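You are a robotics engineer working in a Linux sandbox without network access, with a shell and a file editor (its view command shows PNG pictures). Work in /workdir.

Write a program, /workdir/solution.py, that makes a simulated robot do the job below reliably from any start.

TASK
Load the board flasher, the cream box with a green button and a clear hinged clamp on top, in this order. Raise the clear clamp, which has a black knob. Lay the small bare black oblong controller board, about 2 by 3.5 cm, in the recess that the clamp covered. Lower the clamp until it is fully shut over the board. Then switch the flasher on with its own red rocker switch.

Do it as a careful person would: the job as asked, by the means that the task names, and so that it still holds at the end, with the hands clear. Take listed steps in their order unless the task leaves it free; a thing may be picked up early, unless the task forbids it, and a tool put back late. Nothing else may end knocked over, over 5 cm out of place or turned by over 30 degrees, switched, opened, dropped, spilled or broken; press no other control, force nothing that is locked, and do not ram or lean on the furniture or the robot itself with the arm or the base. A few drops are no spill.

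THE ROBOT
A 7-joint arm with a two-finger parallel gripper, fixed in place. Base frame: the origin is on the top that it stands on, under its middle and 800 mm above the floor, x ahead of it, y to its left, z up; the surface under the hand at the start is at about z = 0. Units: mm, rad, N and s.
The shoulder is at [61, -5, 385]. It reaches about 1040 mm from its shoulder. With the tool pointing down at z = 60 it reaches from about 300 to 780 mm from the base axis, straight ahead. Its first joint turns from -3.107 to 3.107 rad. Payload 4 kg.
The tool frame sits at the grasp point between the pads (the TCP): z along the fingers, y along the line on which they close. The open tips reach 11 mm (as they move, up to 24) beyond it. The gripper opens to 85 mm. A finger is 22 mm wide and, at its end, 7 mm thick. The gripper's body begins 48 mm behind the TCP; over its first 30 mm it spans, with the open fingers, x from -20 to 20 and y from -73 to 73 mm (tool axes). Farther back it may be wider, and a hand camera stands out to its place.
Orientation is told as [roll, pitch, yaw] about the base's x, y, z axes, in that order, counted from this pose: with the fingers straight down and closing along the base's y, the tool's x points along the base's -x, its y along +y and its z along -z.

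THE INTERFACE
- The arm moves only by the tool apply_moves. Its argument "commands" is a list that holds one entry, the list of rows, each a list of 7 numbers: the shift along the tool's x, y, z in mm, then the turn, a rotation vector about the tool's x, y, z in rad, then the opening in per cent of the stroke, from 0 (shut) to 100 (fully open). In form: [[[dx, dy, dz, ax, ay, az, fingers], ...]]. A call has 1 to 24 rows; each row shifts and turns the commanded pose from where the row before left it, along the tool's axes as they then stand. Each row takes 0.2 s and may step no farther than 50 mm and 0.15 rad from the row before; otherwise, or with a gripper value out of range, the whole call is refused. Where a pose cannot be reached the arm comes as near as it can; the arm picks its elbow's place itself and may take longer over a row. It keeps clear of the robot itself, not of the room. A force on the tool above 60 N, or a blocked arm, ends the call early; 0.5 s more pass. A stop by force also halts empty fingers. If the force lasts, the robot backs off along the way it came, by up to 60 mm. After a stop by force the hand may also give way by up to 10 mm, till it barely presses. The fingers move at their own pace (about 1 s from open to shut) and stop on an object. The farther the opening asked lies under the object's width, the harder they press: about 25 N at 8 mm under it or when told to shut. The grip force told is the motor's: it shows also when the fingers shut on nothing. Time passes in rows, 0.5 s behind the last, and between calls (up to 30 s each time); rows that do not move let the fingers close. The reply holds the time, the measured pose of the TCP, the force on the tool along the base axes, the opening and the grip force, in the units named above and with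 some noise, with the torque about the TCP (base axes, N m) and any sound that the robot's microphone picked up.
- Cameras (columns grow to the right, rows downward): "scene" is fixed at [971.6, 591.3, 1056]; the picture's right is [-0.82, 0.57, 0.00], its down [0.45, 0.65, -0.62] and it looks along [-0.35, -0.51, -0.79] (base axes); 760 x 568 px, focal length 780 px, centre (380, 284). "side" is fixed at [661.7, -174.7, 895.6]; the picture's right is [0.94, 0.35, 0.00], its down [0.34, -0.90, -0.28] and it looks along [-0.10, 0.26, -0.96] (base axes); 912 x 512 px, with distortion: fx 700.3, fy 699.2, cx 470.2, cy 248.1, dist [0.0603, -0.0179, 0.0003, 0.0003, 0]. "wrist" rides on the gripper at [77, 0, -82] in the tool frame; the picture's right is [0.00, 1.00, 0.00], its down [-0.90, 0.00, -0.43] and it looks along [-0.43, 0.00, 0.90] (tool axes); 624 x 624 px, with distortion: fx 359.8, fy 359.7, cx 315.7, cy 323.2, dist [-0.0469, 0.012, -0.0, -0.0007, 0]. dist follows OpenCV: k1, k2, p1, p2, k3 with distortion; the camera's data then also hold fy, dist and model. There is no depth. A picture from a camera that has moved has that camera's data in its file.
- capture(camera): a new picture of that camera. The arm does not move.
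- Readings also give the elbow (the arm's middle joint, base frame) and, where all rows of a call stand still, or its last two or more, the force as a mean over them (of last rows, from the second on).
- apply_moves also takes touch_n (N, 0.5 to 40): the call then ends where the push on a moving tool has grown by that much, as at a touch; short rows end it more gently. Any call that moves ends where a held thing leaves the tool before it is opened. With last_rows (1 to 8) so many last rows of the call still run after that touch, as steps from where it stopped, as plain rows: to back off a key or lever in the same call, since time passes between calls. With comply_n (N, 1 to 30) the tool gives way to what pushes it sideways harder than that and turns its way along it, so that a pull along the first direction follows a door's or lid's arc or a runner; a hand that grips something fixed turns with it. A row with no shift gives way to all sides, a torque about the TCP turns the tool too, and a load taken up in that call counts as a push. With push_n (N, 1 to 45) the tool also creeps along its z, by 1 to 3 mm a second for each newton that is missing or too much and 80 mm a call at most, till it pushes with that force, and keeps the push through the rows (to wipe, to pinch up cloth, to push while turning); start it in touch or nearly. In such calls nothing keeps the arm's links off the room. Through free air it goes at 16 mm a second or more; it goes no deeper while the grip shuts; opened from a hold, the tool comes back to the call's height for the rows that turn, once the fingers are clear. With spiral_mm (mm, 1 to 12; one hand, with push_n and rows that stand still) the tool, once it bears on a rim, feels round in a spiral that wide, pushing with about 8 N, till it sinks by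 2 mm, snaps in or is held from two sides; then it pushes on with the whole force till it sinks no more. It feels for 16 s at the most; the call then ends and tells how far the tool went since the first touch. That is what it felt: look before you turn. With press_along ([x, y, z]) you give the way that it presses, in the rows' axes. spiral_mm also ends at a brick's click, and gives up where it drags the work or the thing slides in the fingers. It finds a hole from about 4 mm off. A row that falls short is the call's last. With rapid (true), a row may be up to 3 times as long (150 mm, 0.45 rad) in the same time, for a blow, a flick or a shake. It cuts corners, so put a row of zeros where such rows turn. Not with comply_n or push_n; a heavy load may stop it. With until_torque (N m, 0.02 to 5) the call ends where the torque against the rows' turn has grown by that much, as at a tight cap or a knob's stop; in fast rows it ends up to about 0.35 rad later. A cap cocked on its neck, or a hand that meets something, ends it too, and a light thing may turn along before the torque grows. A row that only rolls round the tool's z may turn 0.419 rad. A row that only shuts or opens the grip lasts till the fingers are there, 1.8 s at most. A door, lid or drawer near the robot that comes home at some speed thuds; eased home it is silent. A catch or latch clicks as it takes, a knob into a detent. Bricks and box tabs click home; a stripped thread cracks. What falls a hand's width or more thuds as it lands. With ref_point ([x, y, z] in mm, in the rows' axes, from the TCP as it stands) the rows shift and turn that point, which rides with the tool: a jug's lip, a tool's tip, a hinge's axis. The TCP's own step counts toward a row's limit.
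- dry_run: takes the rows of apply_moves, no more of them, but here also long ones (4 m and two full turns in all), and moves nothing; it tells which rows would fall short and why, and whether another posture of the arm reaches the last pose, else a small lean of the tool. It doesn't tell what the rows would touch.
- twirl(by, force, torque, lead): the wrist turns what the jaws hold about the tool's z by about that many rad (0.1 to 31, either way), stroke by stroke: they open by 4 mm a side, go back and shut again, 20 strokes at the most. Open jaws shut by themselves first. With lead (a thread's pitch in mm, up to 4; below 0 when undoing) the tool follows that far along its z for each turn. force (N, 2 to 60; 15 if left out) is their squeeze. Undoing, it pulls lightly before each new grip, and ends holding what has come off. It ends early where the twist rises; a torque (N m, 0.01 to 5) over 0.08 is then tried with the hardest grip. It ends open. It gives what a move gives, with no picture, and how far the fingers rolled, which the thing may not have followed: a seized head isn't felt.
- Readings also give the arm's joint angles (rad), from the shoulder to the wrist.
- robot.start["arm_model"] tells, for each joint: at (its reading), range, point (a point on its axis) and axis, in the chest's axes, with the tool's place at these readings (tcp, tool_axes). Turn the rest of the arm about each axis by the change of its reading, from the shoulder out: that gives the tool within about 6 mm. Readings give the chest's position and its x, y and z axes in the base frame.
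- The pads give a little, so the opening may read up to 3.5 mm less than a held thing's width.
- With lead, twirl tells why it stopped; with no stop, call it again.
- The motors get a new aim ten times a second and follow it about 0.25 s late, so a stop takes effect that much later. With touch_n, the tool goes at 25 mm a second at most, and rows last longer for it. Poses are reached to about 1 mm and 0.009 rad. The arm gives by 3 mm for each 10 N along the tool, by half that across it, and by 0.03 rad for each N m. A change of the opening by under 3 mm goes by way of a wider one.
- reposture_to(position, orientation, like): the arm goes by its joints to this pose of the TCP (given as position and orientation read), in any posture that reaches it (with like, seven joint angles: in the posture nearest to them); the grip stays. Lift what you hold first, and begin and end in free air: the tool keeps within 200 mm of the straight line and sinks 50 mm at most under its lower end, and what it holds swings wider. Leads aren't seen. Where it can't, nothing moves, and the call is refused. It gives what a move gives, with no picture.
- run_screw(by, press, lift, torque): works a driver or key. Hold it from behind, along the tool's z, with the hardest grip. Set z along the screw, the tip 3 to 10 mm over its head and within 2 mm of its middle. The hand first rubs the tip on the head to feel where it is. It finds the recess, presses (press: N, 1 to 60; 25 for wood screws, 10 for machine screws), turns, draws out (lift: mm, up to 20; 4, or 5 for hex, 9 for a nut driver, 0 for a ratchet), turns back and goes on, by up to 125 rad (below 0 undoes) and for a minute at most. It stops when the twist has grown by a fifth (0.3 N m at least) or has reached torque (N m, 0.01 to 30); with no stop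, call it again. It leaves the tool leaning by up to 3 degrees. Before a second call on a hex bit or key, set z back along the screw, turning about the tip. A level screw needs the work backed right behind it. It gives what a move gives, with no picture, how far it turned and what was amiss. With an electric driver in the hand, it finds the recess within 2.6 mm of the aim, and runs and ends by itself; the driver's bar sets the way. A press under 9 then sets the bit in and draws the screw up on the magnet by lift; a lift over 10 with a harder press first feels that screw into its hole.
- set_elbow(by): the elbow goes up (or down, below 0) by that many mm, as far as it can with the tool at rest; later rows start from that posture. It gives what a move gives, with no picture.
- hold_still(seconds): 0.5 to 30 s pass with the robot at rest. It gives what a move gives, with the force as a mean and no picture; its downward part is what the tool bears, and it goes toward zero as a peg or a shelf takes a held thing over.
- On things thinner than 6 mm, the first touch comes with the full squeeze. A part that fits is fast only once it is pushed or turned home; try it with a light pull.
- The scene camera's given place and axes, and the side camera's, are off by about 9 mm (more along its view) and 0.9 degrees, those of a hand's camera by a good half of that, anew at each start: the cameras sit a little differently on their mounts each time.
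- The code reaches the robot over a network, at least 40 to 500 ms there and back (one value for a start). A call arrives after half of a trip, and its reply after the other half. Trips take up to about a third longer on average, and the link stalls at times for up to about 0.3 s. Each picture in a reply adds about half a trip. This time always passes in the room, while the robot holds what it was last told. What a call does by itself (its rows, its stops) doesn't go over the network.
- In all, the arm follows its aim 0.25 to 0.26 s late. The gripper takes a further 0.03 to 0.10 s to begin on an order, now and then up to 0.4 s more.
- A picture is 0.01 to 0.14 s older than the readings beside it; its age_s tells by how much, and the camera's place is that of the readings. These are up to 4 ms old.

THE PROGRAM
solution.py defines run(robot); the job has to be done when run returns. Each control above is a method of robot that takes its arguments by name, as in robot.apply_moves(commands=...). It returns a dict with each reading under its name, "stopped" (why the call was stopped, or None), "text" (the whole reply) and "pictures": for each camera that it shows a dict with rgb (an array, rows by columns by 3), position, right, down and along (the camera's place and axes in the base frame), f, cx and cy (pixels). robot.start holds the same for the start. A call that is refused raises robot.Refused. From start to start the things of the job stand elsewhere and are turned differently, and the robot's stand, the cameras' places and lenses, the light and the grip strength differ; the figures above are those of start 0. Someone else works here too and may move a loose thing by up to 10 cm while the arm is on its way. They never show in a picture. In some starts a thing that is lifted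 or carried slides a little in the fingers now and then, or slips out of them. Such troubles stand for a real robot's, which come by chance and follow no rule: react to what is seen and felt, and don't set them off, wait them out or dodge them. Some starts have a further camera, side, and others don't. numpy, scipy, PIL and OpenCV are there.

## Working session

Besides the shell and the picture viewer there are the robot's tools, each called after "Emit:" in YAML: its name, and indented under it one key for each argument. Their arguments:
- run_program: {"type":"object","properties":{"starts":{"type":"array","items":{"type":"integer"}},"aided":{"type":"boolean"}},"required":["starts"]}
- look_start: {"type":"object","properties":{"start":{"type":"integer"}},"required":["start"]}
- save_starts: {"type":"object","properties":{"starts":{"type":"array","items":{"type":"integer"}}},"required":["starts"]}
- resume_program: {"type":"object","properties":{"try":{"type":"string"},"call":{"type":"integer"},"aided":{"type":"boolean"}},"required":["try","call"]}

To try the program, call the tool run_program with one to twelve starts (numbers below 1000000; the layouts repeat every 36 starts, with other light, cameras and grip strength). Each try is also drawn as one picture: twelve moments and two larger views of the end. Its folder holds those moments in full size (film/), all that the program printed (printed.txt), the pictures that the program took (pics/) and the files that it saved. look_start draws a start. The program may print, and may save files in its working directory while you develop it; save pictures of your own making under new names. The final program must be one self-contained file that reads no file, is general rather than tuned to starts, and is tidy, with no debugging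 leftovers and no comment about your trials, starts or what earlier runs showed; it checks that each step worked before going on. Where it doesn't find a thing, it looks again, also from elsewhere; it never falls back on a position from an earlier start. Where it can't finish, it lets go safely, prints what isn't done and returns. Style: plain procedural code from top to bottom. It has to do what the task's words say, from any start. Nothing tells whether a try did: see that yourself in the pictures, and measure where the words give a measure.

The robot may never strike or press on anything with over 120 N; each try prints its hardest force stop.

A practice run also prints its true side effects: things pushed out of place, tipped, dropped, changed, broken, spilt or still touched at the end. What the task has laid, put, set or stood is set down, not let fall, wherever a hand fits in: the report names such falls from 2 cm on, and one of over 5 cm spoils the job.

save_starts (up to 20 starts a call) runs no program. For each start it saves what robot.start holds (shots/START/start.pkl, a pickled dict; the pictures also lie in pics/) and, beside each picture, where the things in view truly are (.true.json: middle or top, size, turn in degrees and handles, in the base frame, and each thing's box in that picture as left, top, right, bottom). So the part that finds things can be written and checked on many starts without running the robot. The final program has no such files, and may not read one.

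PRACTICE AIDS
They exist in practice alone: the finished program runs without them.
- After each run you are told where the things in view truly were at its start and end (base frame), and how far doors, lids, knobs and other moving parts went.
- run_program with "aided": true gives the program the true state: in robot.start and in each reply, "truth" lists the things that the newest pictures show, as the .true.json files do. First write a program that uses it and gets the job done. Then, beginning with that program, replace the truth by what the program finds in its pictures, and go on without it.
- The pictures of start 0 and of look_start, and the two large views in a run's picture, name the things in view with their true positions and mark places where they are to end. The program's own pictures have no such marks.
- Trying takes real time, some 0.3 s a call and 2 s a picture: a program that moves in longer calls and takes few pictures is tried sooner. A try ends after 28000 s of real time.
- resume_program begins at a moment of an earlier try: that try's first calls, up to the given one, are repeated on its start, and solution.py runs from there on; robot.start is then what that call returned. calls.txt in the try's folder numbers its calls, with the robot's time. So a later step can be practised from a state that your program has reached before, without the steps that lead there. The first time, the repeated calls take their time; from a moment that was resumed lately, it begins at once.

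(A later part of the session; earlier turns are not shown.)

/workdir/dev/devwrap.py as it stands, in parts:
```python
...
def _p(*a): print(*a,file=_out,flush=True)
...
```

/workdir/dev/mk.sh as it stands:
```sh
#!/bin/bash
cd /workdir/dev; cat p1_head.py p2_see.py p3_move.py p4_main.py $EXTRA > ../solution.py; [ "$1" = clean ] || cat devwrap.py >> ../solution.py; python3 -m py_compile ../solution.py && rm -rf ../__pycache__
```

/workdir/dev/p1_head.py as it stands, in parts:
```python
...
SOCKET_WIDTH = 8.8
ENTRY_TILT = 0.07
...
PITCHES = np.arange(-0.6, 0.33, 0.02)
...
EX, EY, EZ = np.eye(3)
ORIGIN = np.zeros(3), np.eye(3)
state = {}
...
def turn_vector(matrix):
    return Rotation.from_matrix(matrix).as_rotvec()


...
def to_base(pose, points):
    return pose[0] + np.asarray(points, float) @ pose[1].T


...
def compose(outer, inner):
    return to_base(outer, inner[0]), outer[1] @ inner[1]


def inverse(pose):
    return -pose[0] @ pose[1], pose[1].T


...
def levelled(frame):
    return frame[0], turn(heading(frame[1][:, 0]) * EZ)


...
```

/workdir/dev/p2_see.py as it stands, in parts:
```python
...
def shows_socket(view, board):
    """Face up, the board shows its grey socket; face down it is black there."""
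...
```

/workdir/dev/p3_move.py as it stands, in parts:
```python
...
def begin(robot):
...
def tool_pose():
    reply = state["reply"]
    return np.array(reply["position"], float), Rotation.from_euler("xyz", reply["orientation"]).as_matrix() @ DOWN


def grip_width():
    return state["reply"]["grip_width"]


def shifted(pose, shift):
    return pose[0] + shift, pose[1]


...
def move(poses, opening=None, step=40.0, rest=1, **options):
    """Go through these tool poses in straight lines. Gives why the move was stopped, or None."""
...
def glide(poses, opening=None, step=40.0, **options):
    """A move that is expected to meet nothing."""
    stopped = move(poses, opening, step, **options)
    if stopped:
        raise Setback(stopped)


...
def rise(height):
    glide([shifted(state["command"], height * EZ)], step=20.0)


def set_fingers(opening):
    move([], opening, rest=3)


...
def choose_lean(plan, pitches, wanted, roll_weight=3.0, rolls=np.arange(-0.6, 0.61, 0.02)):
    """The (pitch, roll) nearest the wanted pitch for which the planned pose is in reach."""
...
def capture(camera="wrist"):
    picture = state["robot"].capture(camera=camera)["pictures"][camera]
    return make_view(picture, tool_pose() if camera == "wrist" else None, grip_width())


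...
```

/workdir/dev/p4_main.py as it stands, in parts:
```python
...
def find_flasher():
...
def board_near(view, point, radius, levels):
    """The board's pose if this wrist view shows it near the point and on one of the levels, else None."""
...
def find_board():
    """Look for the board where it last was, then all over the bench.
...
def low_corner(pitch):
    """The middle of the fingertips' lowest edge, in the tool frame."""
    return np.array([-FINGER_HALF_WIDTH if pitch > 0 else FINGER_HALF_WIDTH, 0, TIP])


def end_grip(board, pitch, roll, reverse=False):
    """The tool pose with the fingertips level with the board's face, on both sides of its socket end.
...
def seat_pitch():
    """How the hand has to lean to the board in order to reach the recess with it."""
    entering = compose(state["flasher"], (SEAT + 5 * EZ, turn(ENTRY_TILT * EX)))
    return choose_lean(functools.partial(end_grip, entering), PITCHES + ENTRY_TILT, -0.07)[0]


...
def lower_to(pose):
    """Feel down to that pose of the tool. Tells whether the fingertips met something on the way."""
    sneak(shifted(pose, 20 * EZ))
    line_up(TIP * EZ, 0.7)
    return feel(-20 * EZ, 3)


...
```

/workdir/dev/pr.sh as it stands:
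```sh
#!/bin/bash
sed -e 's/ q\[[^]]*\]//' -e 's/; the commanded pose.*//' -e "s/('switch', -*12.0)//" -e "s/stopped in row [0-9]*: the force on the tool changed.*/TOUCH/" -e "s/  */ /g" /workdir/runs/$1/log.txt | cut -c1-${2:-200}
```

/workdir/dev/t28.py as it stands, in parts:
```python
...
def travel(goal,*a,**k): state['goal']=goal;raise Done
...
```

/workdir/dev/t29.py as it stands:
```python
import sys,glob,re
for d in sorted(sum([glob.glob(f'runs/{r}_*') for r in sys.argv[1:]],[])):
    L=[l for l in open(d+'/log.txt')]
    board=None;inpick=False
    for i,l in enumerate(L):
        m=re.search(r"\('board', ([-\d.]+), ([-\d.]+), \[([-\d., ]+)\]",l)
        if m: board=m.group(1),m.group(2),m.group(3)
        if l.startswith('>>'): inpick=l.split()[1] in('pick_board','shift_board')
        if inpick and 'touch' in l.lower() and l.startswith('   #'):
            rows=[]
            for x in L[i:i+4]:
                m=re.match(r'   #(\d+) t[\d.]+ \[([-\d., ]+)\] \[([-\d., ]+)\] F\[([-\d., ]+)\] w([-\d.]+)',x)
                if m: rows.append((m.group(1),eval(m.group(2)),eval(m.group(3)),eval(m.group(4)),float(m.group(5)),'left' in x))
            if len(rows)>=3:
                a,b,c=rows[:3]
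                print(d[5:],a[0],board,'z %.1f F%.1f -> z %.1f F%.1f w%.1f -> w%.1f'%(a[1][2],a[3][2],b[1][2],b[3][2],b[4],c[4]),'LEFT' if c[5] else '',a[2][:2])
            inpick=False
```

```bash
cd /workdir; sed -i "s/'touch' in l.lower()/'force on the tool changed' in l/" dev/t29.py; python3 dev/t29.py 013 014 016 018 019 020
```

```text
014_start16 36 ('-159.0', '0', '157.0, 370.0, 9.0') z 30.0 F1.2 -> z 31.0 F2.6 w33.5 -> w33.5  (0.002, 0.149)
014_start16 66 ('-46.0', '173', '293.0, 480.0, 1.0') z 25.2 F0.9 -> z 25.5 F0.7 w17.9 -> w17.9  (0.002, 0.155)
014_start16 93 ('135.0', '0', '330.0, 444.0, 2.0') z 26.3 F0.0 -> z 26.5 F0.8 w8.9 -> w8.9  (0.014, -0.056)
014_start3 41 ('-45.0', '0', '480.0, 55.0, 9.0') z 30.2 F0.3 -> z 31.3 F2.4 w33.1 -> w32.8  (0.002, 0.15)
014_start3 65 ('92.0', '170', '489.0, 13.0, 8.0') z 31.5 F0.7 -> z 32.8 F1.8 w18.0 -> w18.0  (0.002, 0.15)
014_start3 97 ('70.0', '0', '645.0, 28.0, 2.0') z 26.1 F1.4 -> z 26.7 F0.6 w17.6 -> w17.6  (0.005, 0.501)
014_start3 114 ('83.0', '0', '656.0, -32.0, 2.0') z 25.5 F-0.7 -> z 25.8 F0.6 w17.8 -> w17.8  (0.002, 0.653)
014_start3 134 ('82.0', '0', '649.0, 22.0, 2.0') z 26.1 F0.4 -> z 26.5 F1.0 w17.1 -> w17.1  (0.0, 0.55)
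014_start3 147 ('173.0', '173', '655.0, 26.0, 1.0') z 25.4 F0.4 -> z 25.7 F0.9 w17.7 -> w17.7  (0.0, 0.15)
014_start3 182 ('81.0', '0', '648.0, -31.0, 2.0') z 26.0 F0.1 -> z 27.3 F2.3 w0.2 -> w0.2 LEFT (0.0, 0.604)
014_start3 195 ('74.0', '0', '647.0, -36.0, 2.0') z 25.2 F-0.4 -> z 25.6 F0.8 w17.5 -> w17.5  (0.0, 0.148)
014_start3 212 ('85.0', '0', '651.0, 22.0, 2.0') z 26.2 F-0.1 -> z 26.4 F1.2 w17.9 -> w17.9  (0.002, 0.546)
014_start3 231 ('82.0', '0', '656.0, -30.0, 2.0') z 25.7 F1.5 -> z 26.0 F0.9 w17.6 -> w17.6  (-0.005, 0.653)
014_start3 251 ('81.0', '0', '649.0, 24.0, 2.0') z 26.3 F0.4 -> z 26.4 F1.0 w17.4 -> w17.4  (0.003, 0.55)
014_start3 274 ('82.0', '0', '657.0, -29.0, 2.0') z 25.7 F0.9 -> z 26.0 F0.7 w18.3 -> w18.3  (-0.003, 0.651)
014_start3 290 ('82.0', '0', '651.0, 24.0, 2.0') z 26.1 F-0.3 -> z 26.4 F0.9 w17.7 -> w17.7  (0.002, 0.555)
016_start20 43 ('35.0', '0', '502.0, -24.0, 7.0') z 32.4 F0.4 -> z 32.5 F0.5 w8.9 -> w8.9  (0.002, 0.22)
016_start20 58 ('63.0', '0', '650.0, -93.0, 2.0') z 27.7 F0.3 -> z 27.9 F0.8 w8.8 -> w8.8  (0.085, 0.234)
016_start20 77 ('62.0', '0', '652.0, -93.0, 2.0') z 27.0 F1.3 -> z 28.0 F1.5 w8.9 -> w8.9  (0.07, 0.213)
016_start20 95 ('-97.0', '0', '607.0, -85.0, 2.0') z 27.6 F0.4 -> z 28.1 F0.7 w8.8 -> w8.8  (0.068, 0.189)
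016_start3 41 ('-45.0', '0', '480.0, 55.0, 9.0') z 33.1 F1.3 -> z 33.3 F0.8 w8.7 -> w8.7  (0.017, 0.087)
016_start3 59 ('-143.0', '0', '738.0, -59.0, 2.0') z 27.0 F0.7 -> z 27.0 F0.5 w7.3 -> w7.3  (0.0, 0.15)
016_start8 35 ('128.0', '0', '547.0, -71.0, 7.0') z 32.4 F0.6 -> z 33.1 F2.2 w8.4 -> w8.4  (0.011, -0.297)
016_start8 52 ('-44.0', '0', '711.0, 11.0, 2.0') z 27.7 F0.4 -> z 28.1 F0.5 w9.0 -> w9.0  (0.009, -0.298)
016_start8 68 ('-38.0', '0', '715.0, 13.0, 2.0') z 27.9 F1.3 -> z 28.2 F0.7 w9.0 -> w9.0  (0.012, -0.302)
016_start8 90 ('-177.0', '173', '760.0, 67.0, 1.0') z 23.8 F1.6 -> z 23.7 F3.1 w41.1 -> w32.6 LEFT (0.004, 0.145)
018_start20 44 ('35.0', '0', '502.0, -24.0, 7.0') z 32.6 F0.6 -> z 32.9 F0.9 w8.9 -> w8.9  (0.021, 0.234)
018_start20 59 ('154.0', '0', '662.0, -56.0, 2.0') z 27.7 F1.4 -> z 28.0 F0.3 w8.9 -> w8.9  (0.031, 0.222)
018_start20 75 ('42.0', '13', '813.0, -79.0, 49.0') z 73.8 F-0.3 -> z 73.9 F0.9 w12.7 -> w12.7  (-0.202, 0.21)
018_start20 92 ('41.0', '12', '812.0, -80.0, 49.0') z 73.9 F0.7 -> z 74.1 F0.5 w8.7 -> w8.7  (-0.216, 0.19)
018_start20 107 ('-23.0', '0', '813.0, -72.0, 50.0') z 74.7 F1.2 -> z 75.3 F0.7 w14.0 -> w14.0  (-0.005, 0.472)
018_start20 168 ('-43.0', '0', '814.0, -75.0, 47.0') z 74.5 F0.1 -> z 75.4 F-0.0 w0.0 -> w0.0  (0.002, 0.272)
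018_start20 198 ('-45.0', '0', '811.0, -73.0, 47.0') z 74.0 F0.2 -> z 74.4 F1.3 w0.0 -> w0.0 LEFT (0.002, 0.23)
018_start3 43 ('-45.0', '0', '480.0, 55.0, 9.0') z 32.7 F0.7 -> z 32.9 F1.0 w8.7 -> w8.7  (0.018, 0.058)
018_start8 36 ('128.0', '0', '547.0, -71.0, 7.0') z 32.7 F1.5 -> z 33.0 F0.7 w8.8 -> w8.8  (0.012, -0.298)
018_start8 64 ('-39.0', '7', '809.0, 70.0, 50.0') z 76.2 F1.5 -> z 76.5 F1.1 w8.7 -> w8.7  (0.015, -0.435)
018_start8 120 ('153.0', '173', '845.0, 75.0, 49.0') z 71.3 F0.5 -> z 71.6 F0.7 w18.2 -> w18.2  (0.002, 0.471)
018_start8 147 ('149.0', '173', '847.0, 74.0, 49.0') z 71.1 F1.0 -> z 71.4 F0.7 w17.9 -> w17.9  (0.0, 0.429)
018_start8 163 ('149.0', '173', '847.0, 75.0, 49.0') z 71.2 F0.9 -> z 71.5 F0.7 w18.1 -> w18.1  (-0.001, 0.433)
019_start39 36 None z 33.0 F1.1 -> z 33.1 F0.5 w8.6 -> w8.6  (0.012, 0.072)
019_start41 38 None z 32.2 F1.0 -> z 32.4 F0.5 w8.7 -> w8.7  (0.011, -0.21)
019_start43 37 None z 31.8 F1.5 -> z 31.9 F0.6 w9.0 -> w9.0  (0.007, 0.159)
019_start44 41 None z 32.4 F0.3 -> z 32.7 F0.2 w8.9 -> w8.9  (0.007, -0.311)
019_start44 54 None z 28.0 F0.4 -> z 28.1 F0.2 w8.7 -> w8.7  (0.012, -0.318)
019_start50 40 None z 31.7 F0.6 -> z 31.8 F0.5 w9.0 -> w9.0  (0.007, -0.089)
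019_start50 55 None z 31.7 F0.9 -> z 31.9 F1.1 w18.0 -> w18.0  (-0.003, 0.145)
019_start50 86 None z 26.2 F0.6 -> z 26.6 F0.8 w17.6 -> w17.6  (0.0, 0.468)
019_start50 102 None z 25.5 F0.7 -> z 25.8 F1.3 w18.0 -> w18.0  (-0.003, 0.154)
019_start50 137 None z 25.7 F0.5 -> z 26.9 F1.5 w13.3 -> w13.3  (-0.003, 0.152)
019_start50 155 None z 26.7 F0.9 -> z 26.8 F-0.2 w17.0 -> w17.0  (0.005, 0.154)
019_start50 187 None z 26.3 F0.0 -> z 27.7 F2.4 w9.0 -> w9.0  (0.005, 0.153)
019_start50 204 None z 26.5 F1.7 -> z 26.6 F0.5 w8.8 -> w8.8  (0.018, -0.077)
019_start50 218 None z 26.6 F1.3 -> z 26.7 F0.4 w8.7 -> w8.7  (0.01, -0.073)
019_start52 35 None z 32.9 F0.0 -> z 33.1 F0.6 w8.8 -> w8.8  (0.011, -0.079)
019_start53 38 None z 32.1 F0.6 -> z 32.3 F0.8 w8.7 -> w8.7  (0.021, 0.184)
019_start55 41 None z 33.0 F1.0 -> z 33.3 F1.0 w8.8 -> w8.8  (0.094, -0.206)
019_start57 38 None z 31.3 F0.7 -> z 31.5 F0.8 w8.7 -> w8.7  (0.016, -0.077)
019_start57 52 None z 81.4 F0.1 -> z 81.2 F0.0 w0.1 -> w0.1  (0.019, -0.08)
019_start57 66 None z 79.6 F-0.3 -> z 79.6 F-0.0 w0.1 -> w0.1  (0.007, -0.078)
019_start62 36 None z 31.2 F0.6 -> z 31.6 F0.9 w9.4 -> w9.4  (0.012, -0.091)
019_start65 43 None z 34.5 F0.3 -> z 34.7 F0.6 w8.8 -> w8.8  (0.047, 0.265)
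019_start68 36 None z 32.9 F1.8 -> z 33.1 F0.6 w8.6 -> w8.6  (0.008, -0.07)
020_start21 39 ('-138.0', '0', '499.0, -21.0, 7.0') z 31.3 F1.1 -> z 33.7 F4.2 w0.1 -> w0.1 LEFT (0.021, -0.075)
020_start21 57 ('-138.0', '0', '500.0, -19.0, 7.0') z 31.2 F1.2 -> z 31.5 F0.7 w8.8 -> w8.8  (0.005, -0.077)
020_start21 73 ('0.0', '9', '690.0, 10.0, 49.0') z 72.7 F0.8 -> z 74.2 F2.7 w0.3 -> w0.3  (-0.154, -0.078)
020_start21 111 ('0.0', '0', '690.0, 10.0, 47.0') z 73.0 F1.0 -> z 74.2 F1.7 w0.0 -> w0.0 LEFT (0.016, -0.071)
020_start21 131 ('0.0', '0', '690.0, 10.0, 47.0') z 72.8 F1.0 -> z 73.2 F0.9 w8.0 -> w8.0  (0.012, 0.097)
020_start21 153 ('63.0', '0', '588.0, -40.0, 2.0') z 26.4 F0.1 -> z 26.9 F2.1 w8.7 -> w8.7  (0.016, -0.071)
020_start21 171 ('12.0', '0', '708.0, 10.0, 50.0') z 74.1 F0.9 -> z 74.6 F1.1 w9.1 -> w9.1  (0.028, 0.059)
020_start21 197 ('85.0', '0', '587.0, -40.0, 2.0') z 26.3 F0.4 -> z 26.6 F1.1 w9.1 -> w9.1  (0.003, -0.068)
020_start21 214 ('20.0', '0', '705.0, 10.0, 50.0') z 74.8 F1.3 -> z 75.2 F1.2 w8.8 -> w8.8  (0.021, 0.075)
020_start21 239 ('86.0', '0', '588.0, -41.0, 2.0') z 26.6 F1.2 -> z 28.9 F3.6 w0.0 -> w0.0 LEFT (0.021, -0.079)
020_start21 257 ('86.0', '0', '588.0, -42.0, 2.0') z 26.5 F0.1 -> z 27.0 F1.1 w8.7 -> w8.7  (0.011, -0.089)
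020_start21 274 ('4.0', '173', '644.0, -46.0, 1.0') z 25.8 F-0.1 -> z 26.0 F0.4 w18.0 -> w18.0  (0.063, 0.087)
020_start21 316 ('87.0', '0', '583.0, -43.0, 2.0') z 26.7 F0.8 -> z 26.8 F0.4 w8.7 -> w0.0 LEFT (0.012, -0.078)
020_start21 339 ('103.0', '0', '582.0, -43.0, 2.0') z 26.7 F0.2 -> z 29.0 F3.6 w0.1 -> w0.1 LEFT (0.023, -0.082)
020_start21 360 ('104.0', '0', '582.0, -45.0, 2.0') z 26.3 F0.1 -> z 28.6 F3.3 w0.0 -> w0.0 LEFT (0.031, 0.052)
020_start21 399 ('102.0', '0', '537.0, -44.0, 2.0') z 29.8 F1.3 -> z 29.8 F0.2 w0.0 -> w0.0  (0.017, -0.075)
020_start21 418 ('102.0', '0', '537.0, -44.0, 2.0') z 29.4 F1.6 -> z 29.4 F-0.1 w0.1 -> w0.1  (0.007, -0.072)
020_start21 441 ('101.0', '0', '538.0, -45.0, 2.0') z 29.1 F0.2 -> z 29.2 F0.4 w0.1 -> w0.1  (0.031, 0.058)
020_start21 482 ('109.0', '0', '532.0, -48.0, 2.0') z 29.8 F0.7 -> z 29.5 F0.1 w0.0 -> w0.0  (0.017, -0.068)
020_start21 500 ('109.0', '0', '531.0, -48.0, 2.0') z 29.9 F0.8 -> z 29.8 F0.0 w0.0 -> w0.0  (0.014, -0.072)
020_start3 37 ('-45.0', '0', '480.0, 55.0, 9.0') z 33.0 F0.9 -> z 33.1 F0.8 w8.7 -> w8.7  (0.016, 0.075)
020_start3 52 ('64.0', '10', '781.0, -21.0, 50.0') z 72.9 F2.6 -> z 76.1 F5.7 w0.0 -> w0.0 LEFT (-0.161, 0.019)
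020_start3 71 ('69.0', '0', '780.0, -18.0, 50.0') z 74.3 F1.4 -> z 74.5 F0.6 w8.8 -> w8.8  (0.006, 0.07)
020_start8 35 ('128.0', '0', '547.0, -71.0, 7.0') z 32.6 F1.4 -> z 32.8 F0.9 w9.1 -> w9.1  (0.009, -0.29)
020_start8 50 ('-16.0', '0', '828.0, 80.0, 50.0') z 75.5 F1.5 -> z 75.7 F0.2 w13.6 -> w13.6  (-0.054, -0.382)
```

```bash
cd /workdir/dev; grep -n "def pick_board" -A28 v3/p4_main.py | head -60; cat > x9.py <<'E'


def run(robot):
    begin(robot)
    find_flasher()
    board, face_up, view = find_board()
    lean = choose_lean(functools.partial(end_grip, board), PITCHES + ENTRY_TILT, seat_pitch())
    grip = end_grip(ORIGIN, *lean)
    _p("GRIP lean", lean)
    travel(shifted(compose(board, grip), 35 * EZ), SOCKET_WIDTH + 5)
    for k in range(40):
        way = k % 4
        glide([shifted(compose(levelled(board), grip), 35 * EZ)], SOCKET_WIDTH + 5, rest=2)
        seen = board_near(capture(), board[0], 50, [board[0][2]])
        if seen is None or not shows_socket(capture(), seen): _p("GRIP lost"); break
        board = levelled(seen) if way == 1 else seen
        lower_to(shifted(compose(board, grip), -9 * EZ))
        a = tool_pose(); fa = state["reply"]["contact_force"][2]
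        if way == 2: set_fingers(7.5)
        if way == 3: state["command"] = a; move([shifted(a, -0.8 * EZ)], rest=1)
        set_fingers(0)
        b = tool_pose()
        loc = compose(inverse(seen), a)
        _p("GRIP", k, "way", way, "z %.1f F%.1f -> %.1f F%.1f w%.1f G%.1f" % (a[0][2], fa, b[0][2], state["reply"]["contact_force"][2], grip_width(), state["reply"]["gripper_force"]),
           "corner", to_base(loc, low_corner(lean[0])), "tilt", turn_vector(a[1] @ compose(levelled(seen), grip)[1].T) @ levelled(seen)[1] * 100, "BAD" if grip_width() < 6 else "")
        set_fingers(SOCKET_WIDTH + 5)
        rise(20)
E
EXTRA=x9.py ./mk.sh
```

```text
228:def pick_board(board, lean):
229-    """Take the board by its socket. Gives its pose in the tool frame."""
230-    travel(shifted(socket_grip(board, *lean), 35 * EZ), SOCKET_WIDTH + 5)
231-    believed, board = board, board_near(capture(), board[0], 50, [board[0][2]])
232-    if board is None or np.linalg.norm(board[0] - believed[0]) > 12:
233-        raise Setback("the board is no longer where it was")
234-    take(socket_grip(board, *lean), SOCKET_WIDTH)
235-    lying = compose(inverse(state["picked_at"]), board)
236-    gap = to_local(lying, low_corner(lean[0]))[2] - 0.45
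237-    gripped = (lying[0] + gap * lying[1][:, 2]) * [1, 0, 1], lying[1]
238-    board_in_hand(capture(), gripped)
239-    return gripped
240-
241-
242-def entry_pose(held, gap):
243-    """The tool pose that holds the board that far over the rim, its free end low and a little short of its place.
244-
245-    Also gives how far the hand can go down from there with the fingers off the rim and the board off the floor.
246-    """
247-    signs = np.array(list(itertools.product((-1, 1), (-1, 1), (1,))))
248-    tips = signs * [FINGER_HALF_WIDTH, SOCKET_WIDTH / 2 + FINGER_THICKNESS + 2, TIP]
249-    corners = to_base(held, signs * [BOARD_WIDTH / 2, BOARD_LENGTH / 2, -BOARD_THICKNESS])
250-
251-    def plan(pitch, roll):
252-        axes = hand_pose((np.zeros(3), np.eye(3)), np.zeros(3), np.zeros(3), pitch, roll)[1]
253-        axes = turn((np.pi / 2 - heading(axes @ held[1][:, 1])) * EZ) @ axes
254-        depth = -((np.vstack([tips, corners]) - held[0]) @ axes.T)[:, 2].min()
255-        return compose(state["flasher"], placed(np.array([0, 1.2, RIM_Z + gap + depth]), axes, held[0]))
256-
```

Emit:
run_program:
  starts: [21]
  aided: true

```text
start 21: the program ran to its end; ended at 600 s after 390 calls; force stops 0; side effects: controller is still touched; picture: runs/021_start21/film.png
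truly, at the start (base frame, mm): flasher clamp middle [719.0, 8.0, 57.0], turned to -0.0 degrees (shut 0.0, open 105.0); controller board middle [499.0, -21.0, 7.0], turned -138.0 degrees; flasher nest top [719.0, 7.0, 45.0], turned 1.0 degrees; flasher switch middle [696.0, -67.0, 25.0], turned to -12.0 degrees (shut -12.0, open 12.0); cable middle [530.0, 88.0, 6.0], turned to -0.0 degrees (shut -55.0, open 55.0); white ribbon cable middle [548.0, 71.0, 6.0], turned -45.0 degrees; cable middle [512.0, 105.0, 6.0], turned to -0.0 degrees (shut -55.0, open 55.0); cable middle [566.0, 54.0, 6.0], turned to 0.0 degrees (shut -55.0, open 55.0); cable middle [503.0, 126.0, 5.0], turned to -0.0 degrees (shut -55.0, open 55.0); cable middle [572.0, 128.0, 6.0], turned to -0.0 degrees (shut -55.0, open 55.0); white ribbon cable middle [588.0, 110.0, 6.0], turned -45.0 degrees; cable middle [524.0, 145.0, 5.0], turned to -0.0 degrees (shut -55.0, open 55.0); rainbow ribbon cable middle [480.0, 108.0, 5.0], turned -45.0 degrees; cable middle [554.0, 146.0, 6.0], turned to -0.0 degrees (shut -55.0, open 55.0); cable middle [486.0, 46.0, 6.0], turned to -0.0 degrees (shut -55.0, open 55.0); white ribbon cable middle [503.0, 28.0, 6.0], turned -45.0 degrees
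truly, at the end (base frame, mm): flasher clamp middle [719.0, 8.0, 57.0], turned to -0.0 degrees (shut 0.0, open 105.0); controller board middle [487.0, -24.0, 26.0], turned -125.0 degrees; flasher nest top [719.0, 7.0, 45.0], turned 1.0 degrees; flasher switch middle [696.0, -67.0, 25.0], turned to -12.0 degrees (shut -12.0, open 12.0); cable middle [520.0, 10.0, 6.0], turned to 0.0 degrees (shut -55.0, open 55.0); white ribbon cable middle [502.0, 28.0, 6.0], turned -45.0 degrees; cable middle [485.0, 46.0, 6.0], turned to -0.0 degrees (shut -55.0, open 55.0); cable middle [467.0, 64.0, 6.0], turned to -0.0 degrees (shut -55.0, open 55.0); cable middle [566.0, 53.0, 6.0], turned to 0.0 degrees (shut -55.0, open 55.0); white ribbon cable middle [548.0, 71.0, 6.0], turned -45.0 degrees; cross screwdriver middle [502.0, -148.0, 15.0], turned 43.0 degrees; wrapped base plate middle [381.0, -41.0, 9.0], turned -45.0 degrees; cable middle [413.0, 52.0, 5.0], turned to 0.0 degrees (shut -55.0, open 55.0); cable middle [435.0, 71.0, 5.0], turned to 0.0 degrees (shut -55.0, open 55.0); cable middle [530.0, 88.0, 6.0], turned to -0.0 degrees (shut -55.0, open 55.0); cable middle [458.0, 89.0, 5.0], turned to 0.0 degrees (shut -55.0, open 55.0)
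truly, parts that move: flasher clamp turns from 0 (shut) to 105 (open) degrees: -0 at the start, -0 to -0 on the way, -0 at the end; flasher switch turns from -12 (shut) to 12 (open) degrees: -12 at the start, -12 to -12 on the way, -12 at the end; cable turns from -55 (shut) to 55 (open) degrees: -0 at the start, -0 to -0 on the way, -0 at the end; cable turns from -55 (shut) to 55 (open) degrees: -0 at the start, -0 to -0 on the way, -0 at the end; cable turns from -55 (shut) to 55 (open) degrees: 0 at the start, 0 to 0 on the way, 0 at the end; cable turns from -55 (shut) to 55 (open) degrees: -0 at the start, -0 to -0 on the way, -0 at the end; cable turns from -55 (shut) to 55 (open) degrees: -0 at the start, -0 to -0 on the way, -0 at the end; cable turns from -55 (shut) to 55 (open) degrees: -0 at the start, -0 to -0 on the way, -0 at the end
```

```bash
cd /workdir; grep GRIP runs/021_start21/log.txt | sed 's/  */ /g' | cut -c1-170
```

```text
GRIP lean (np.float64(-0.06999999999999956), np.float64(5.551115123125783e-16))
GRIP 0 way 0 z 31.4 F0.3 -> 31.6 F0.8 w8.7 G27.9 corner [-1.28 8.22 1.38] tilt [1. 1.3 0.63] 
GRIP 1 way 1 z 31.1 F2.0 -> 31.3 F1.0 w8.9 G27.5 corner [1.26 8.29 1.31] tilt [ 0. -0. -0.16] 
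GRIP 2 way 2 z 31.0 F1.2 -> 31.2 F0.8 w8.8 G18.4 corner [0.06 8.8 0.34] tilt [-0.3 1.6 -0.03] 
GRIP 3 way 3 z 31.2 F1.0 -> 31.2 F2.0 w8.8 G28.3 corner [0.1 7.18 0.72] tilt [ 0.2 0.3 -0.57] 
GRIP 4 way 0 z 31.0 F1.1 -> 31.5 F0.5 w8.7 G20.1 corner [0.49 9.34 0.87] tilt [-0.5 1.4 0.65] 
GRIP 5 way 1 z 31.2 F0.4 -> 31.4 F-0.6 w8.8 G27.7 corner [-0.3 7.78 1.18] tilt [ 0. -0.2 0.12] 
GRIP 6 way 2 z 31.3 F1.0 -> 31.5 F-0.5 w9.0 G18.0 corner [-0.33 8.73 0.72] tilt [ 1. 1.2 -0.09] 
GRIP 7 way 3 z 31.0 F0.0 -> 31.2 F4.3 w8.8 G15.3 corner [0.63 8.57 0.42] tilt [-0.9 1.6 -0.27] 
GRIP 8 way 0 z 30.9 F0.9 -> 31.3 F2.5 w8.8 G27.7 corner [0.3 9.46 0.66] tilt [-1.1 1.6 -0.11] 
GRIP 9 way 1 z 31.4 F1.1 -> 33.8 F5.8 w0.0 G17.7 corner [-0.77 6.81 1.03] tilt [0.3 0.2 0.19] BAD
GRIP 10 way 2 z 31.2 F0.1 -> 31.4 F0.0 w9.1 G18.2 corner [0.52 9.34 1.17] tilt [ 0.3 0.9 -0.05] 
GRIP 11 way 3 z 31.3 F1.3 -> 31.3 F4.3 w8.7 G27.9 corner [-0.59 8.87 1.49] tilt [ 0.3 1.79 -0.22] 
GRIP 12 way 0 z 31.3 F1.2 -> 31.5 F0.3 w8.7 G28.1 corner [-0.05 10.02 0.86] tilt [ 1. 1.19 -0.44] 
GRIP 13 way 1 z 31.3 F0.6 -> 31.3 F0.7 w9.0 G12.4 corner [0.05 8.37 1.79] tilt [ 0.2 -0.4 -0.18] 
GRIP 14 way 2 z 31.4 F1.5 -> 31.6 F1.3 w8.9 G5.5 corner [-0.34 8.96 1.4 ] tilt [0.4 1.4 0.23] 
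GRIP 15 way 3 z 31.4 F1.3 -> 31.5 F1.1 w9.0 G27.4 corner [0.28 8.3 1.27] tilt [0.3 1.6 0.45] 
GRIP 16 way 0 z 31.3 F1.8 -> 33.6 F5.5 w0.0 G17.9 corner [-0.66 7.27 1.04] tilt [ 1.21 1.89 -0.43] BAD
GRIP 17 way 1 z 31.4 F0.4 -> 31.4 F0.5 w9.3 G28.1 corner [1.36 8.62 1.37] tilt [-0.2 -0.2 0.61] 
GRIP 18 way 2 z 31.5 F0.7 -> 34.2 F0.4 w0.1 G21.5 corner [-0.68 8.53 1.26] tilt [ 1. 1.89 -0.26] BAD
GRIP 19 way 3 z 31.1 F1.3 -> 31.2 F2.8 w8.8 G28.0 corner [0.11 8.85 0.45] tilt [ 0.5 0.5 -0.48] 
GRIP 20 way 0 z 31.4 F0.2 -> 31.5 F0.1 w8.8 G27.9 corner [-0.65 9.51 1.27] tilt [0.7 1.4 0.19] 
GRIP 21 way 1 z 31.2 F1.2 -> 31.4 F0.0 w8.9 G27.8 corner [-0.54 8.76 1.44] tilt [ 0. -0. 0.23] 
GRIP 22 way 2 z 31.3 F0.7 -> 34.2 F-0.2 w0.0 G22.1 corner [0.75 8.5 1.42] tilt [0.5 1.6 0.03] BAD
GRIP 23 way 3 z 31.2 F1.8 -> 31.3 F3.6 w8.9 G28.0 corner [-0.95 8.69 1.12] tilt [0.8 1.2 0.13] 
GRIP 24 way 0 z 31.1 F0.9 -> 31.6 F2.9 w8.7 G22.9 corner [1.19 8.46 0.64] tilt [ 0.3 1.89 -0.16] 
GRIP 25 way 1 z 31.0 F1.3 -> 31.3 F0.9 w8.8 G27.9 corner [-0.33 7.25 1.45] tilt [-0.5 -0.1 0.1] 
GRIP 26 way 2 z 31.3 F1.3 -> 31.7 F-0.4 w8.7 G17.8 corner [-0.48 9.31 1.27] tilt [0.7 1.1 0.21] 
GRIP 27 way 3 z 31.0 F0.7 -> 31.3 F2.8 w8.8 G14.0 corner [0.57 9.42 1.01] tilt [0.5 1.4 0.1] 
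GRIP 28 way 0 z 31.4 F0.3 -> 33.8 F5.5 w0.2 G17.8 corner [-1.47 8.95 1. ] tilt [ 0.31 2.19 -0.37] BAD
GRIP 29 way 1 z 31.1 F0.7 -> 31.2 F0.0 w8.8 G27.5 corner [-0.39 8.62 1.03] tilt [ 0. -0. -0.4] 
GRIP 30 way 2 z 31.4 F1.5 -> 31.4 F0.2 w9.1 G18.1 corner [-0.06 8.14 0.92] tilt [0.3 1.4 0.19] 
GRIP 31 way 3 z 31.2 F1.1 -> 31.3 F3.6 w8.7 G28.0 corner [-0.75 9.12 1.22] tilt [ 0.2 1.4 -0.36] 
GRIP 32 way 0 z 31.4 F1.0 -> 31.6 F0.4 w8.8 G27.5 corner [-0.02 8.11 1.69] tilt [-0.2 1.4 0.35] 
GRIP 33 way 1 z 31.0 F0.4 -> 31.3 F2.1 w8.8 G27.7 corner [1.54 8.35 1.15] tilt [0.2 0.2 0.47] 
GRIP 34 way 2 z 31.0 F0.8 -> 31.6 F2.3 w8.7 G18.0 corner [1. 8.64 0.52] tilt [ 0.1 2.59 -0.2 ] 
GRIP 35 way 3 z 31.0 F0.4 -> 31.1 F0.2 w8.7 G27.8 corner [-0.66 8.68 0.84] tilt [-1.1 0.3 0.06] 
GRIP 36 way 0 z 31.3 F0.8 -> 31.7 F0.6 w8.8 G27.7 corner [-0.6 7.26 1.13] tilt [ 1. 1.2 -0.04] 
GRIP 37 way 1 z 31.1 F0.8 -> 31.4 F0.4 w8.7 G27.9 corner [0.28 9.54 1.09] tilt [0.2 0.4 0.36] 
GRIP 38 way 2 z 31.1 F0.7 -> 32.6 F3.5 w8.9 G23.0 corner [0.41 8.8 1.48] tilt [ 1.51 1.59 -0.65] 
GRIP 39 way 3 z 31.5 F1.5 -> 31.5 F3.8 w9.0 G27.7 corner [-0.33 9.11 1.33] tilt [ 1.2 2.09 -0.28] 
```

```bash
cd /workdir/dev; ./pr.sh 021_start21 150 | tail -16; ./pr.sh 021_start21 150 | grep -B9 -A3 "GRIP 16 " 
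```

```text
 #380 t585.3 [499.6, -35.5, 52.8] [0.016, -0.087, -0.649] F[1.0, -0.5, 0.0] w13.3 
 #381 t586.6 [500.8, -35.5, 65.8] [0.002, -0.07, -0.639] F[-0.35, -0.32, 0.62] w13.3 
 #382 capture ('clamp', -0.0) ('board', -128.0, 0, [487.0, -24.0, 7.0], [5.0, 9.0]) ('nest', [719.0, 7.0, 45.0], 1.0) 
 = spot_boards ((0.876 [487.3 -23.88 5.4 ] rpy [ 0. 0. -127.5]))
 = fit_board ([487.64 -24.24 6.02] rpy [ 0.8 1.2 -128. ] 0.876)
 #383 capture ('clamp', -0.0) ('board', -128.0, 0, [487.0, -24.0, 7.0], [5.0, 9.0]) ('nest', [719.0, 7.0, 45.0], 1.0) 
 = shows_socket True
 #384 t589.8 [499.7, -35.9, 41.2] [0.021, -0.082, -0.66] F[0.18, 0.14, -0.1] w13.3 
 #385 t591.0 [501.1, -35.0, 41.0] [0.021, -0.084, -0.668] F[-0.18, 0.11, 0.07] w13.3 
 #386 t593.7 [501.8, -35.6, 31.5] [0.021, -0.082, -0.668] F[-0.3, 0.6, 1.5] w13.3 TOUCH
 #387 t594.8 [501.9, -35.7, 31.3] [0.021, -0.084, -0.668] F[0.8, 0.7, 3.1] w13.3 
 #388 t596.3 [501.9, -35.6, 31.5] [0.019, -0.082, -0.668] F[0.0, -0.11, 3.42] w9.0 
GRIP 39 way 3 z 31.5 F1.5 -> 31.5 F3.8 w9.0 G27.7 corner [-0.33 9.11 1.33] tilt [ 1.2 2.09 -0.28] 
 #389 t598.2 [502.1, -35.3, 30.8] [0.024, -0.089, -0.666] F[-0.21, -0.14, 2.44] w15.7 
 #390 t599.5 [501.3, -35.5, 50.1] [0.025, -0.091, -0.667] F[0.1, 0.1, 0.0] w15.7 
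mount [ -0.84 3.06 -12.58 -0. 0. -0. ] cpu 57.604664997
 #173 capture ('clamp', -0.0) ('board', -137.0, 0, [491.0, -20.0, 7.0], [5.0, 9.0]) ('nest', [719.0, 7.0, 45.0], 1.0) 
 = spot_boards ((0.885 [490.87 -19.47 6.12] rpy [ 0. 0. -135.]))
 = fit_board ([491.25 -19.57 6.17] rpy [ 0.5 0.9 -136.5] 0.882)
 #174 capture ('clamp', -0.0) ('board', -137.0, 0, [491.0, -20.0, 7.0], [5.0, 9.0]) ('nest', [719.0, 7.0, 45.0], 1.0) 
 = shows_socket True
 #175 t285.1 [504.2, -33.8, 38.6] [0.012, -0.082, -0.815] F[0.08, -0.22, -0.08] w13.9 
 #176 t286.4 [503.1, -32.3, 40.6] [0.012, -0.082, -0.815] F[0.22, -0.02, 0.18] w13.9 
 #177 t289.3 [502.6, -31.3, 31.3] [0.019, -0.082, -0.817] F[0.6, -0.4, 1.8] w13.9 TOUCH
 #178 t291.1 [503.5, -31.0, 33.6] [0.021, -0.084, -0.817] F[-0.02, -0.21, 3.88] w0.0 
GRIP 16 way 0 z 31.3 F1.8 -> 33.6 F5.5 w0.0 G17.9 corner [-0.66 7.27 1.04] tilt [ 1.21 1.89 -0.43] BAD
 #179 t293.0 [503.2, -31.0, 34.0] [0.019, -0.082, -0.817] F[-0.21, -0.23, 1.16] w14.0 
 #180 t294.1 [503.6, -30.6, 52.0] [0.019, -0.082, -0.817] F[-0.2, 0.0, 0.0] w14.0 
 #181 t295.4 [504.6, -31.9, 65.6] [-0.002, -0.07, -0.808] F[-0.06, 0.0, 0.29] w14.0 
```

View /workdir/runs/021_start21/film.png

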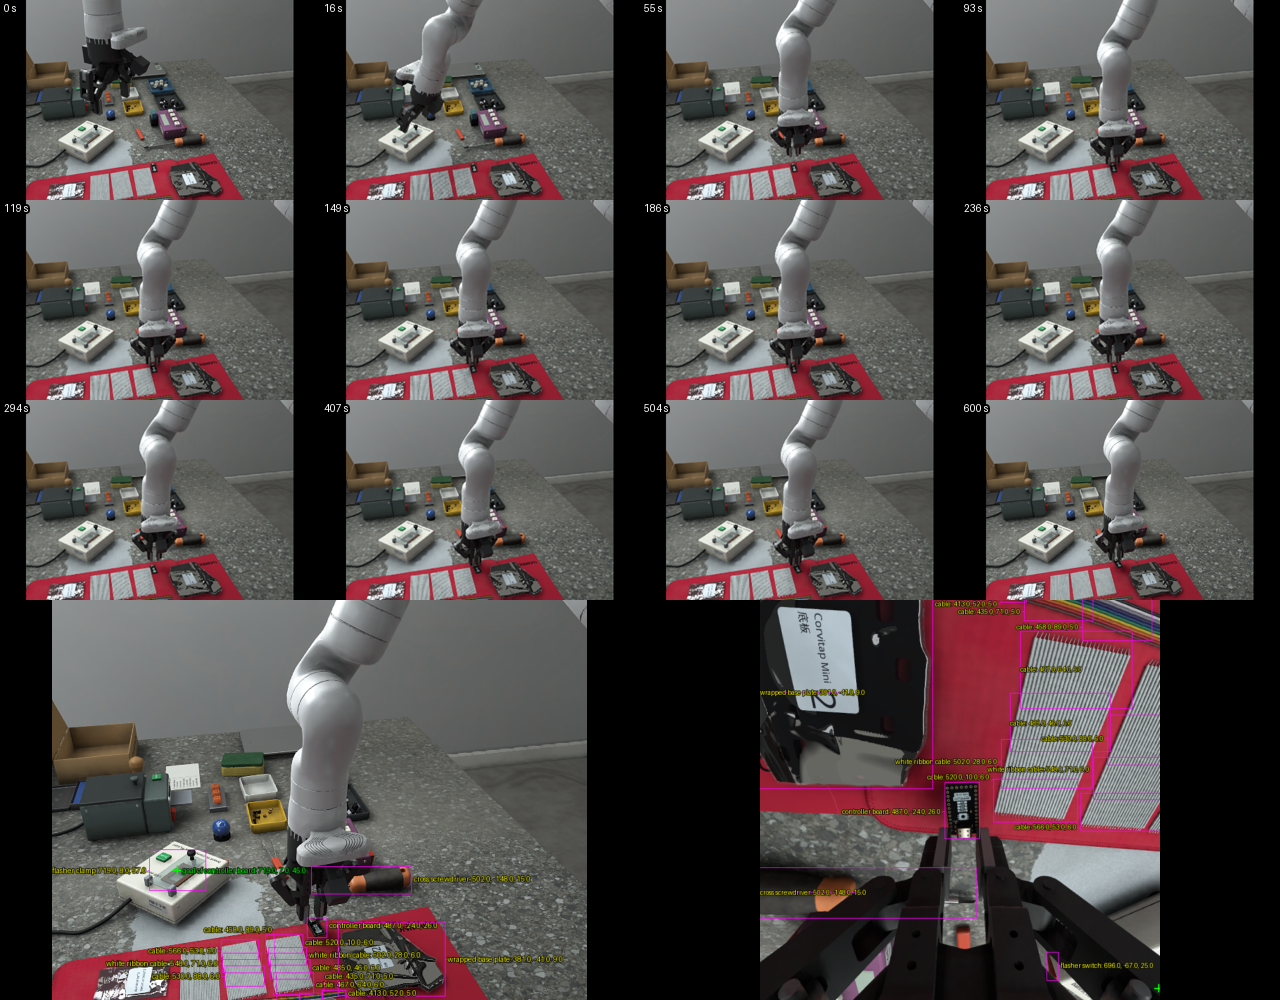

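```bash
cd /workdir/dev; cat > x9.py <<'E'


def run(robot):
    begin(robot)
    find_flasher()
    board, face_up, view = find_board()
    lean = choose_lean(functools.partial(end_grip, board), PITCHES + ENTRY_TILT, seat_pitch())
    grip = end_grip(ORIGIN, *lean)
    _p("GRIP lean", lean)
    travel(shifted(compose(board, grip), 35 * EZ), SOCKET_WIDTH + 5)
    for k in range(60):
        way = [0, 1, 2, 1, 2][k % 5]
        glide([shifted(compose(levelled(board), grip), 35 * EZ)], SOCKET_WIDTH + 5, rest=2)
        view = capture()
        seen = board_near(view, board[0], 50, [board[0][2]])
        if seen is None or not shows_socket(view, seen): _p("GRIP lost"); break
        board = seen
        lower_to(shifted(compose(board, grip), -9 * EZ))
        a = tool_pose(); fa = state["reply"]["contact_force"][2]
        if way == 1: state["command"] = a; move([shifted(a, -0.9 * EZ)], 0, rest=2)
        elif way == 2:
            move([], rest=3, push_n=4)
            move([], 0, rest=3, push_n=4)
            state["command"] = tool_pose()
        else: set_fingers(0)
        b = tool_pose(); r = state["reply"]
        loc = compose(inverse(seen), a)
        w = grip_width()
        rise(0.8)
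        set_fingers(SOCKET_WIDTH + 5)
        _p("GRIP", k, "way", way, "z %.1f F%.1f -> %.1f F%.1f w%.1f G%.1f" % (a[0][2], fa, b[0][2], r["contact_force"][2], w, r["gripper_force"]),
           "corner", to_base(loc, low_corner(lean[0])), "open", grip_width(), "BAD" if w < 6 else "")
        rise(20)
E
EXTRA=x9.py ./mk.sh
```

```text
(no output)
```

Emit:
run_program:
  starts: [21]

```text
start 21: the program ran to its end; ended at 950 s after 582 calls; force stops 0; side effects: none; picture: runs/022_start21/film.png
truly, at the start (base frame, mm): flasher clamp middle [719.0, 8.0, 57.0], turned to -0.0 degrees (shut 0.0, open 105.0); controller board middle [499.0, -21.0, 7.0], turned -138.0 degrees; flasher nest top [719.0, 7.0, 45.0], turned 1.0 degrees; flasher switch middle [696.0, -67.0, 25.0], turned to -12.0 degrees (shut -12.0, open 12.0); cable middle [530.0, 88.0, 6.0], turned to -0.0 degrees (shut -55.0, open 55.0); white ribbon cable middle [548.0, 71.0, 6.0], turned -45.0 degrees; cable middle [512.0, 105.0, 6.0], turned to -0.0 degrees (shut -55.0, open 55.0); cable middle [566.0, 54.0, 6.0], turned to 0.0 degrees (shut -55.0, open 55.0); cable middle [503.0, 126.0, 5.0], turned to -0.0 degrees (shut -55.0, open 55.0); cable middle [572.0, 128.0, 6.0], turned to -0.0 degrees (shut -55.0, open 55.0); white ribbon cable middle [588.0, 110.0, 6.0], turned -45.0 degrees; cable middle [524.0, 145.0, 5.0], turned to -0.0 degrees (shut -55.0, open 55.0); rainbow ribbon cable middle [480.0, 108.0, 5.0], turned -45.0 degrees; cable middle [554.0, 146.0, 6.0], turned to -0.0 degrees (shut -55.0, open 55.0); cable middle [486.0, 46.0, 6.0], turned to -0.0 degrees (shut -55.0, open 55.0); white ribbon cable middle [503.0, 28.0, 6.0], turned -45.0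 degrees
truly, at the end (base frame, mm): flasher clamp middle [719.0, 8.0, 57.0], turned to -0.0 degrees (shut 0.0, open 105.0); controller board middle [460.0, -40.0, 7.0], turned -147.0 degrees; flasher nest top [719.0, 7.0, 45.0], turned 1.0 degrees; flasher switch middle [696.0, -67.0, 25.0], turned to -12.0 degrees (shut -12.0, open 12.0); cable middle [522.0, 10.0, 6.0], turned to 0.0 degrees (shut -55.0, open 55.0); white ribbon cable middle [504.0, 28.0, 6.0], turned -45.0 degrees; wrapped base plate middle [379.0, -43.0, 9.0], turned -46.0 degrees; cross screwdriver middle [502.0, -148.0, 15.0], turned 43.0 degrees; cable middle [487.0, 45.0, 6.0], turned to -0.0 degrees (shut -55.0, open 55.0); cable middle [469.0, 63.0, 6.0], turned to -0.0 degrees (shut -55.0, open 55.0); cable middle [414.0, 51.0, 5.0], turned to 0.0 degrees (shut -55.0, open 55.0); cable middle [436.0, 70.0, 5.0], turned to 0.0 degrees (shut -55.0, open 55.0); cable middle [567.0, 53.0, 6.0], turned to 0.0 degrees (shut -55.0, open 55.0); cable middle [458.0, 88.0, 5.0], turned to 0.0 degrees (shut -55.0, open 55.0); white ribbon cable middle [549.0, 70.0, 6.0], turned -45.0 degrees; test key a middle [526.0, -206.0, 44.0], slid to -0.0 (shut 0.0, open 4.0)
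truly, parts that move: flasher clamp turns from 0 (shut) to 105 (open) degrees: -0 at the start, -0 to -0 on the way, -0 at the end; flasher switch turns from -12 (shut) to 12 (open) degrees: -12 at the start, -12 to -12 on the way, -12 at the end; cable turns from -55 (shut) to 55 (open) degrees: -0 at the start, -0 to -0 on the way, -0 at the end; cable turns from -55 (shut) to 55 (open) degrees: -0 at the start, -0 to -0 on the way, -0 at the end; cable turns from -55 (shut) to 55 (open) degrees: 0 at the start, 0 to 0 on the way, 0 at the end; cable turns from -55 (shut) to 55 (open) degrees: -0 at the start, -0 to -0 on the way, -0 at the end; cable turns from -55 (shut) to 55 (open) degrees: -0 at the start, -0 to -0 on the way, -0 at the end; cable turns from -55 (shut) to 55 (open) degrees: -0 at the start, -0 to -0 on the way, -0 at the end
```

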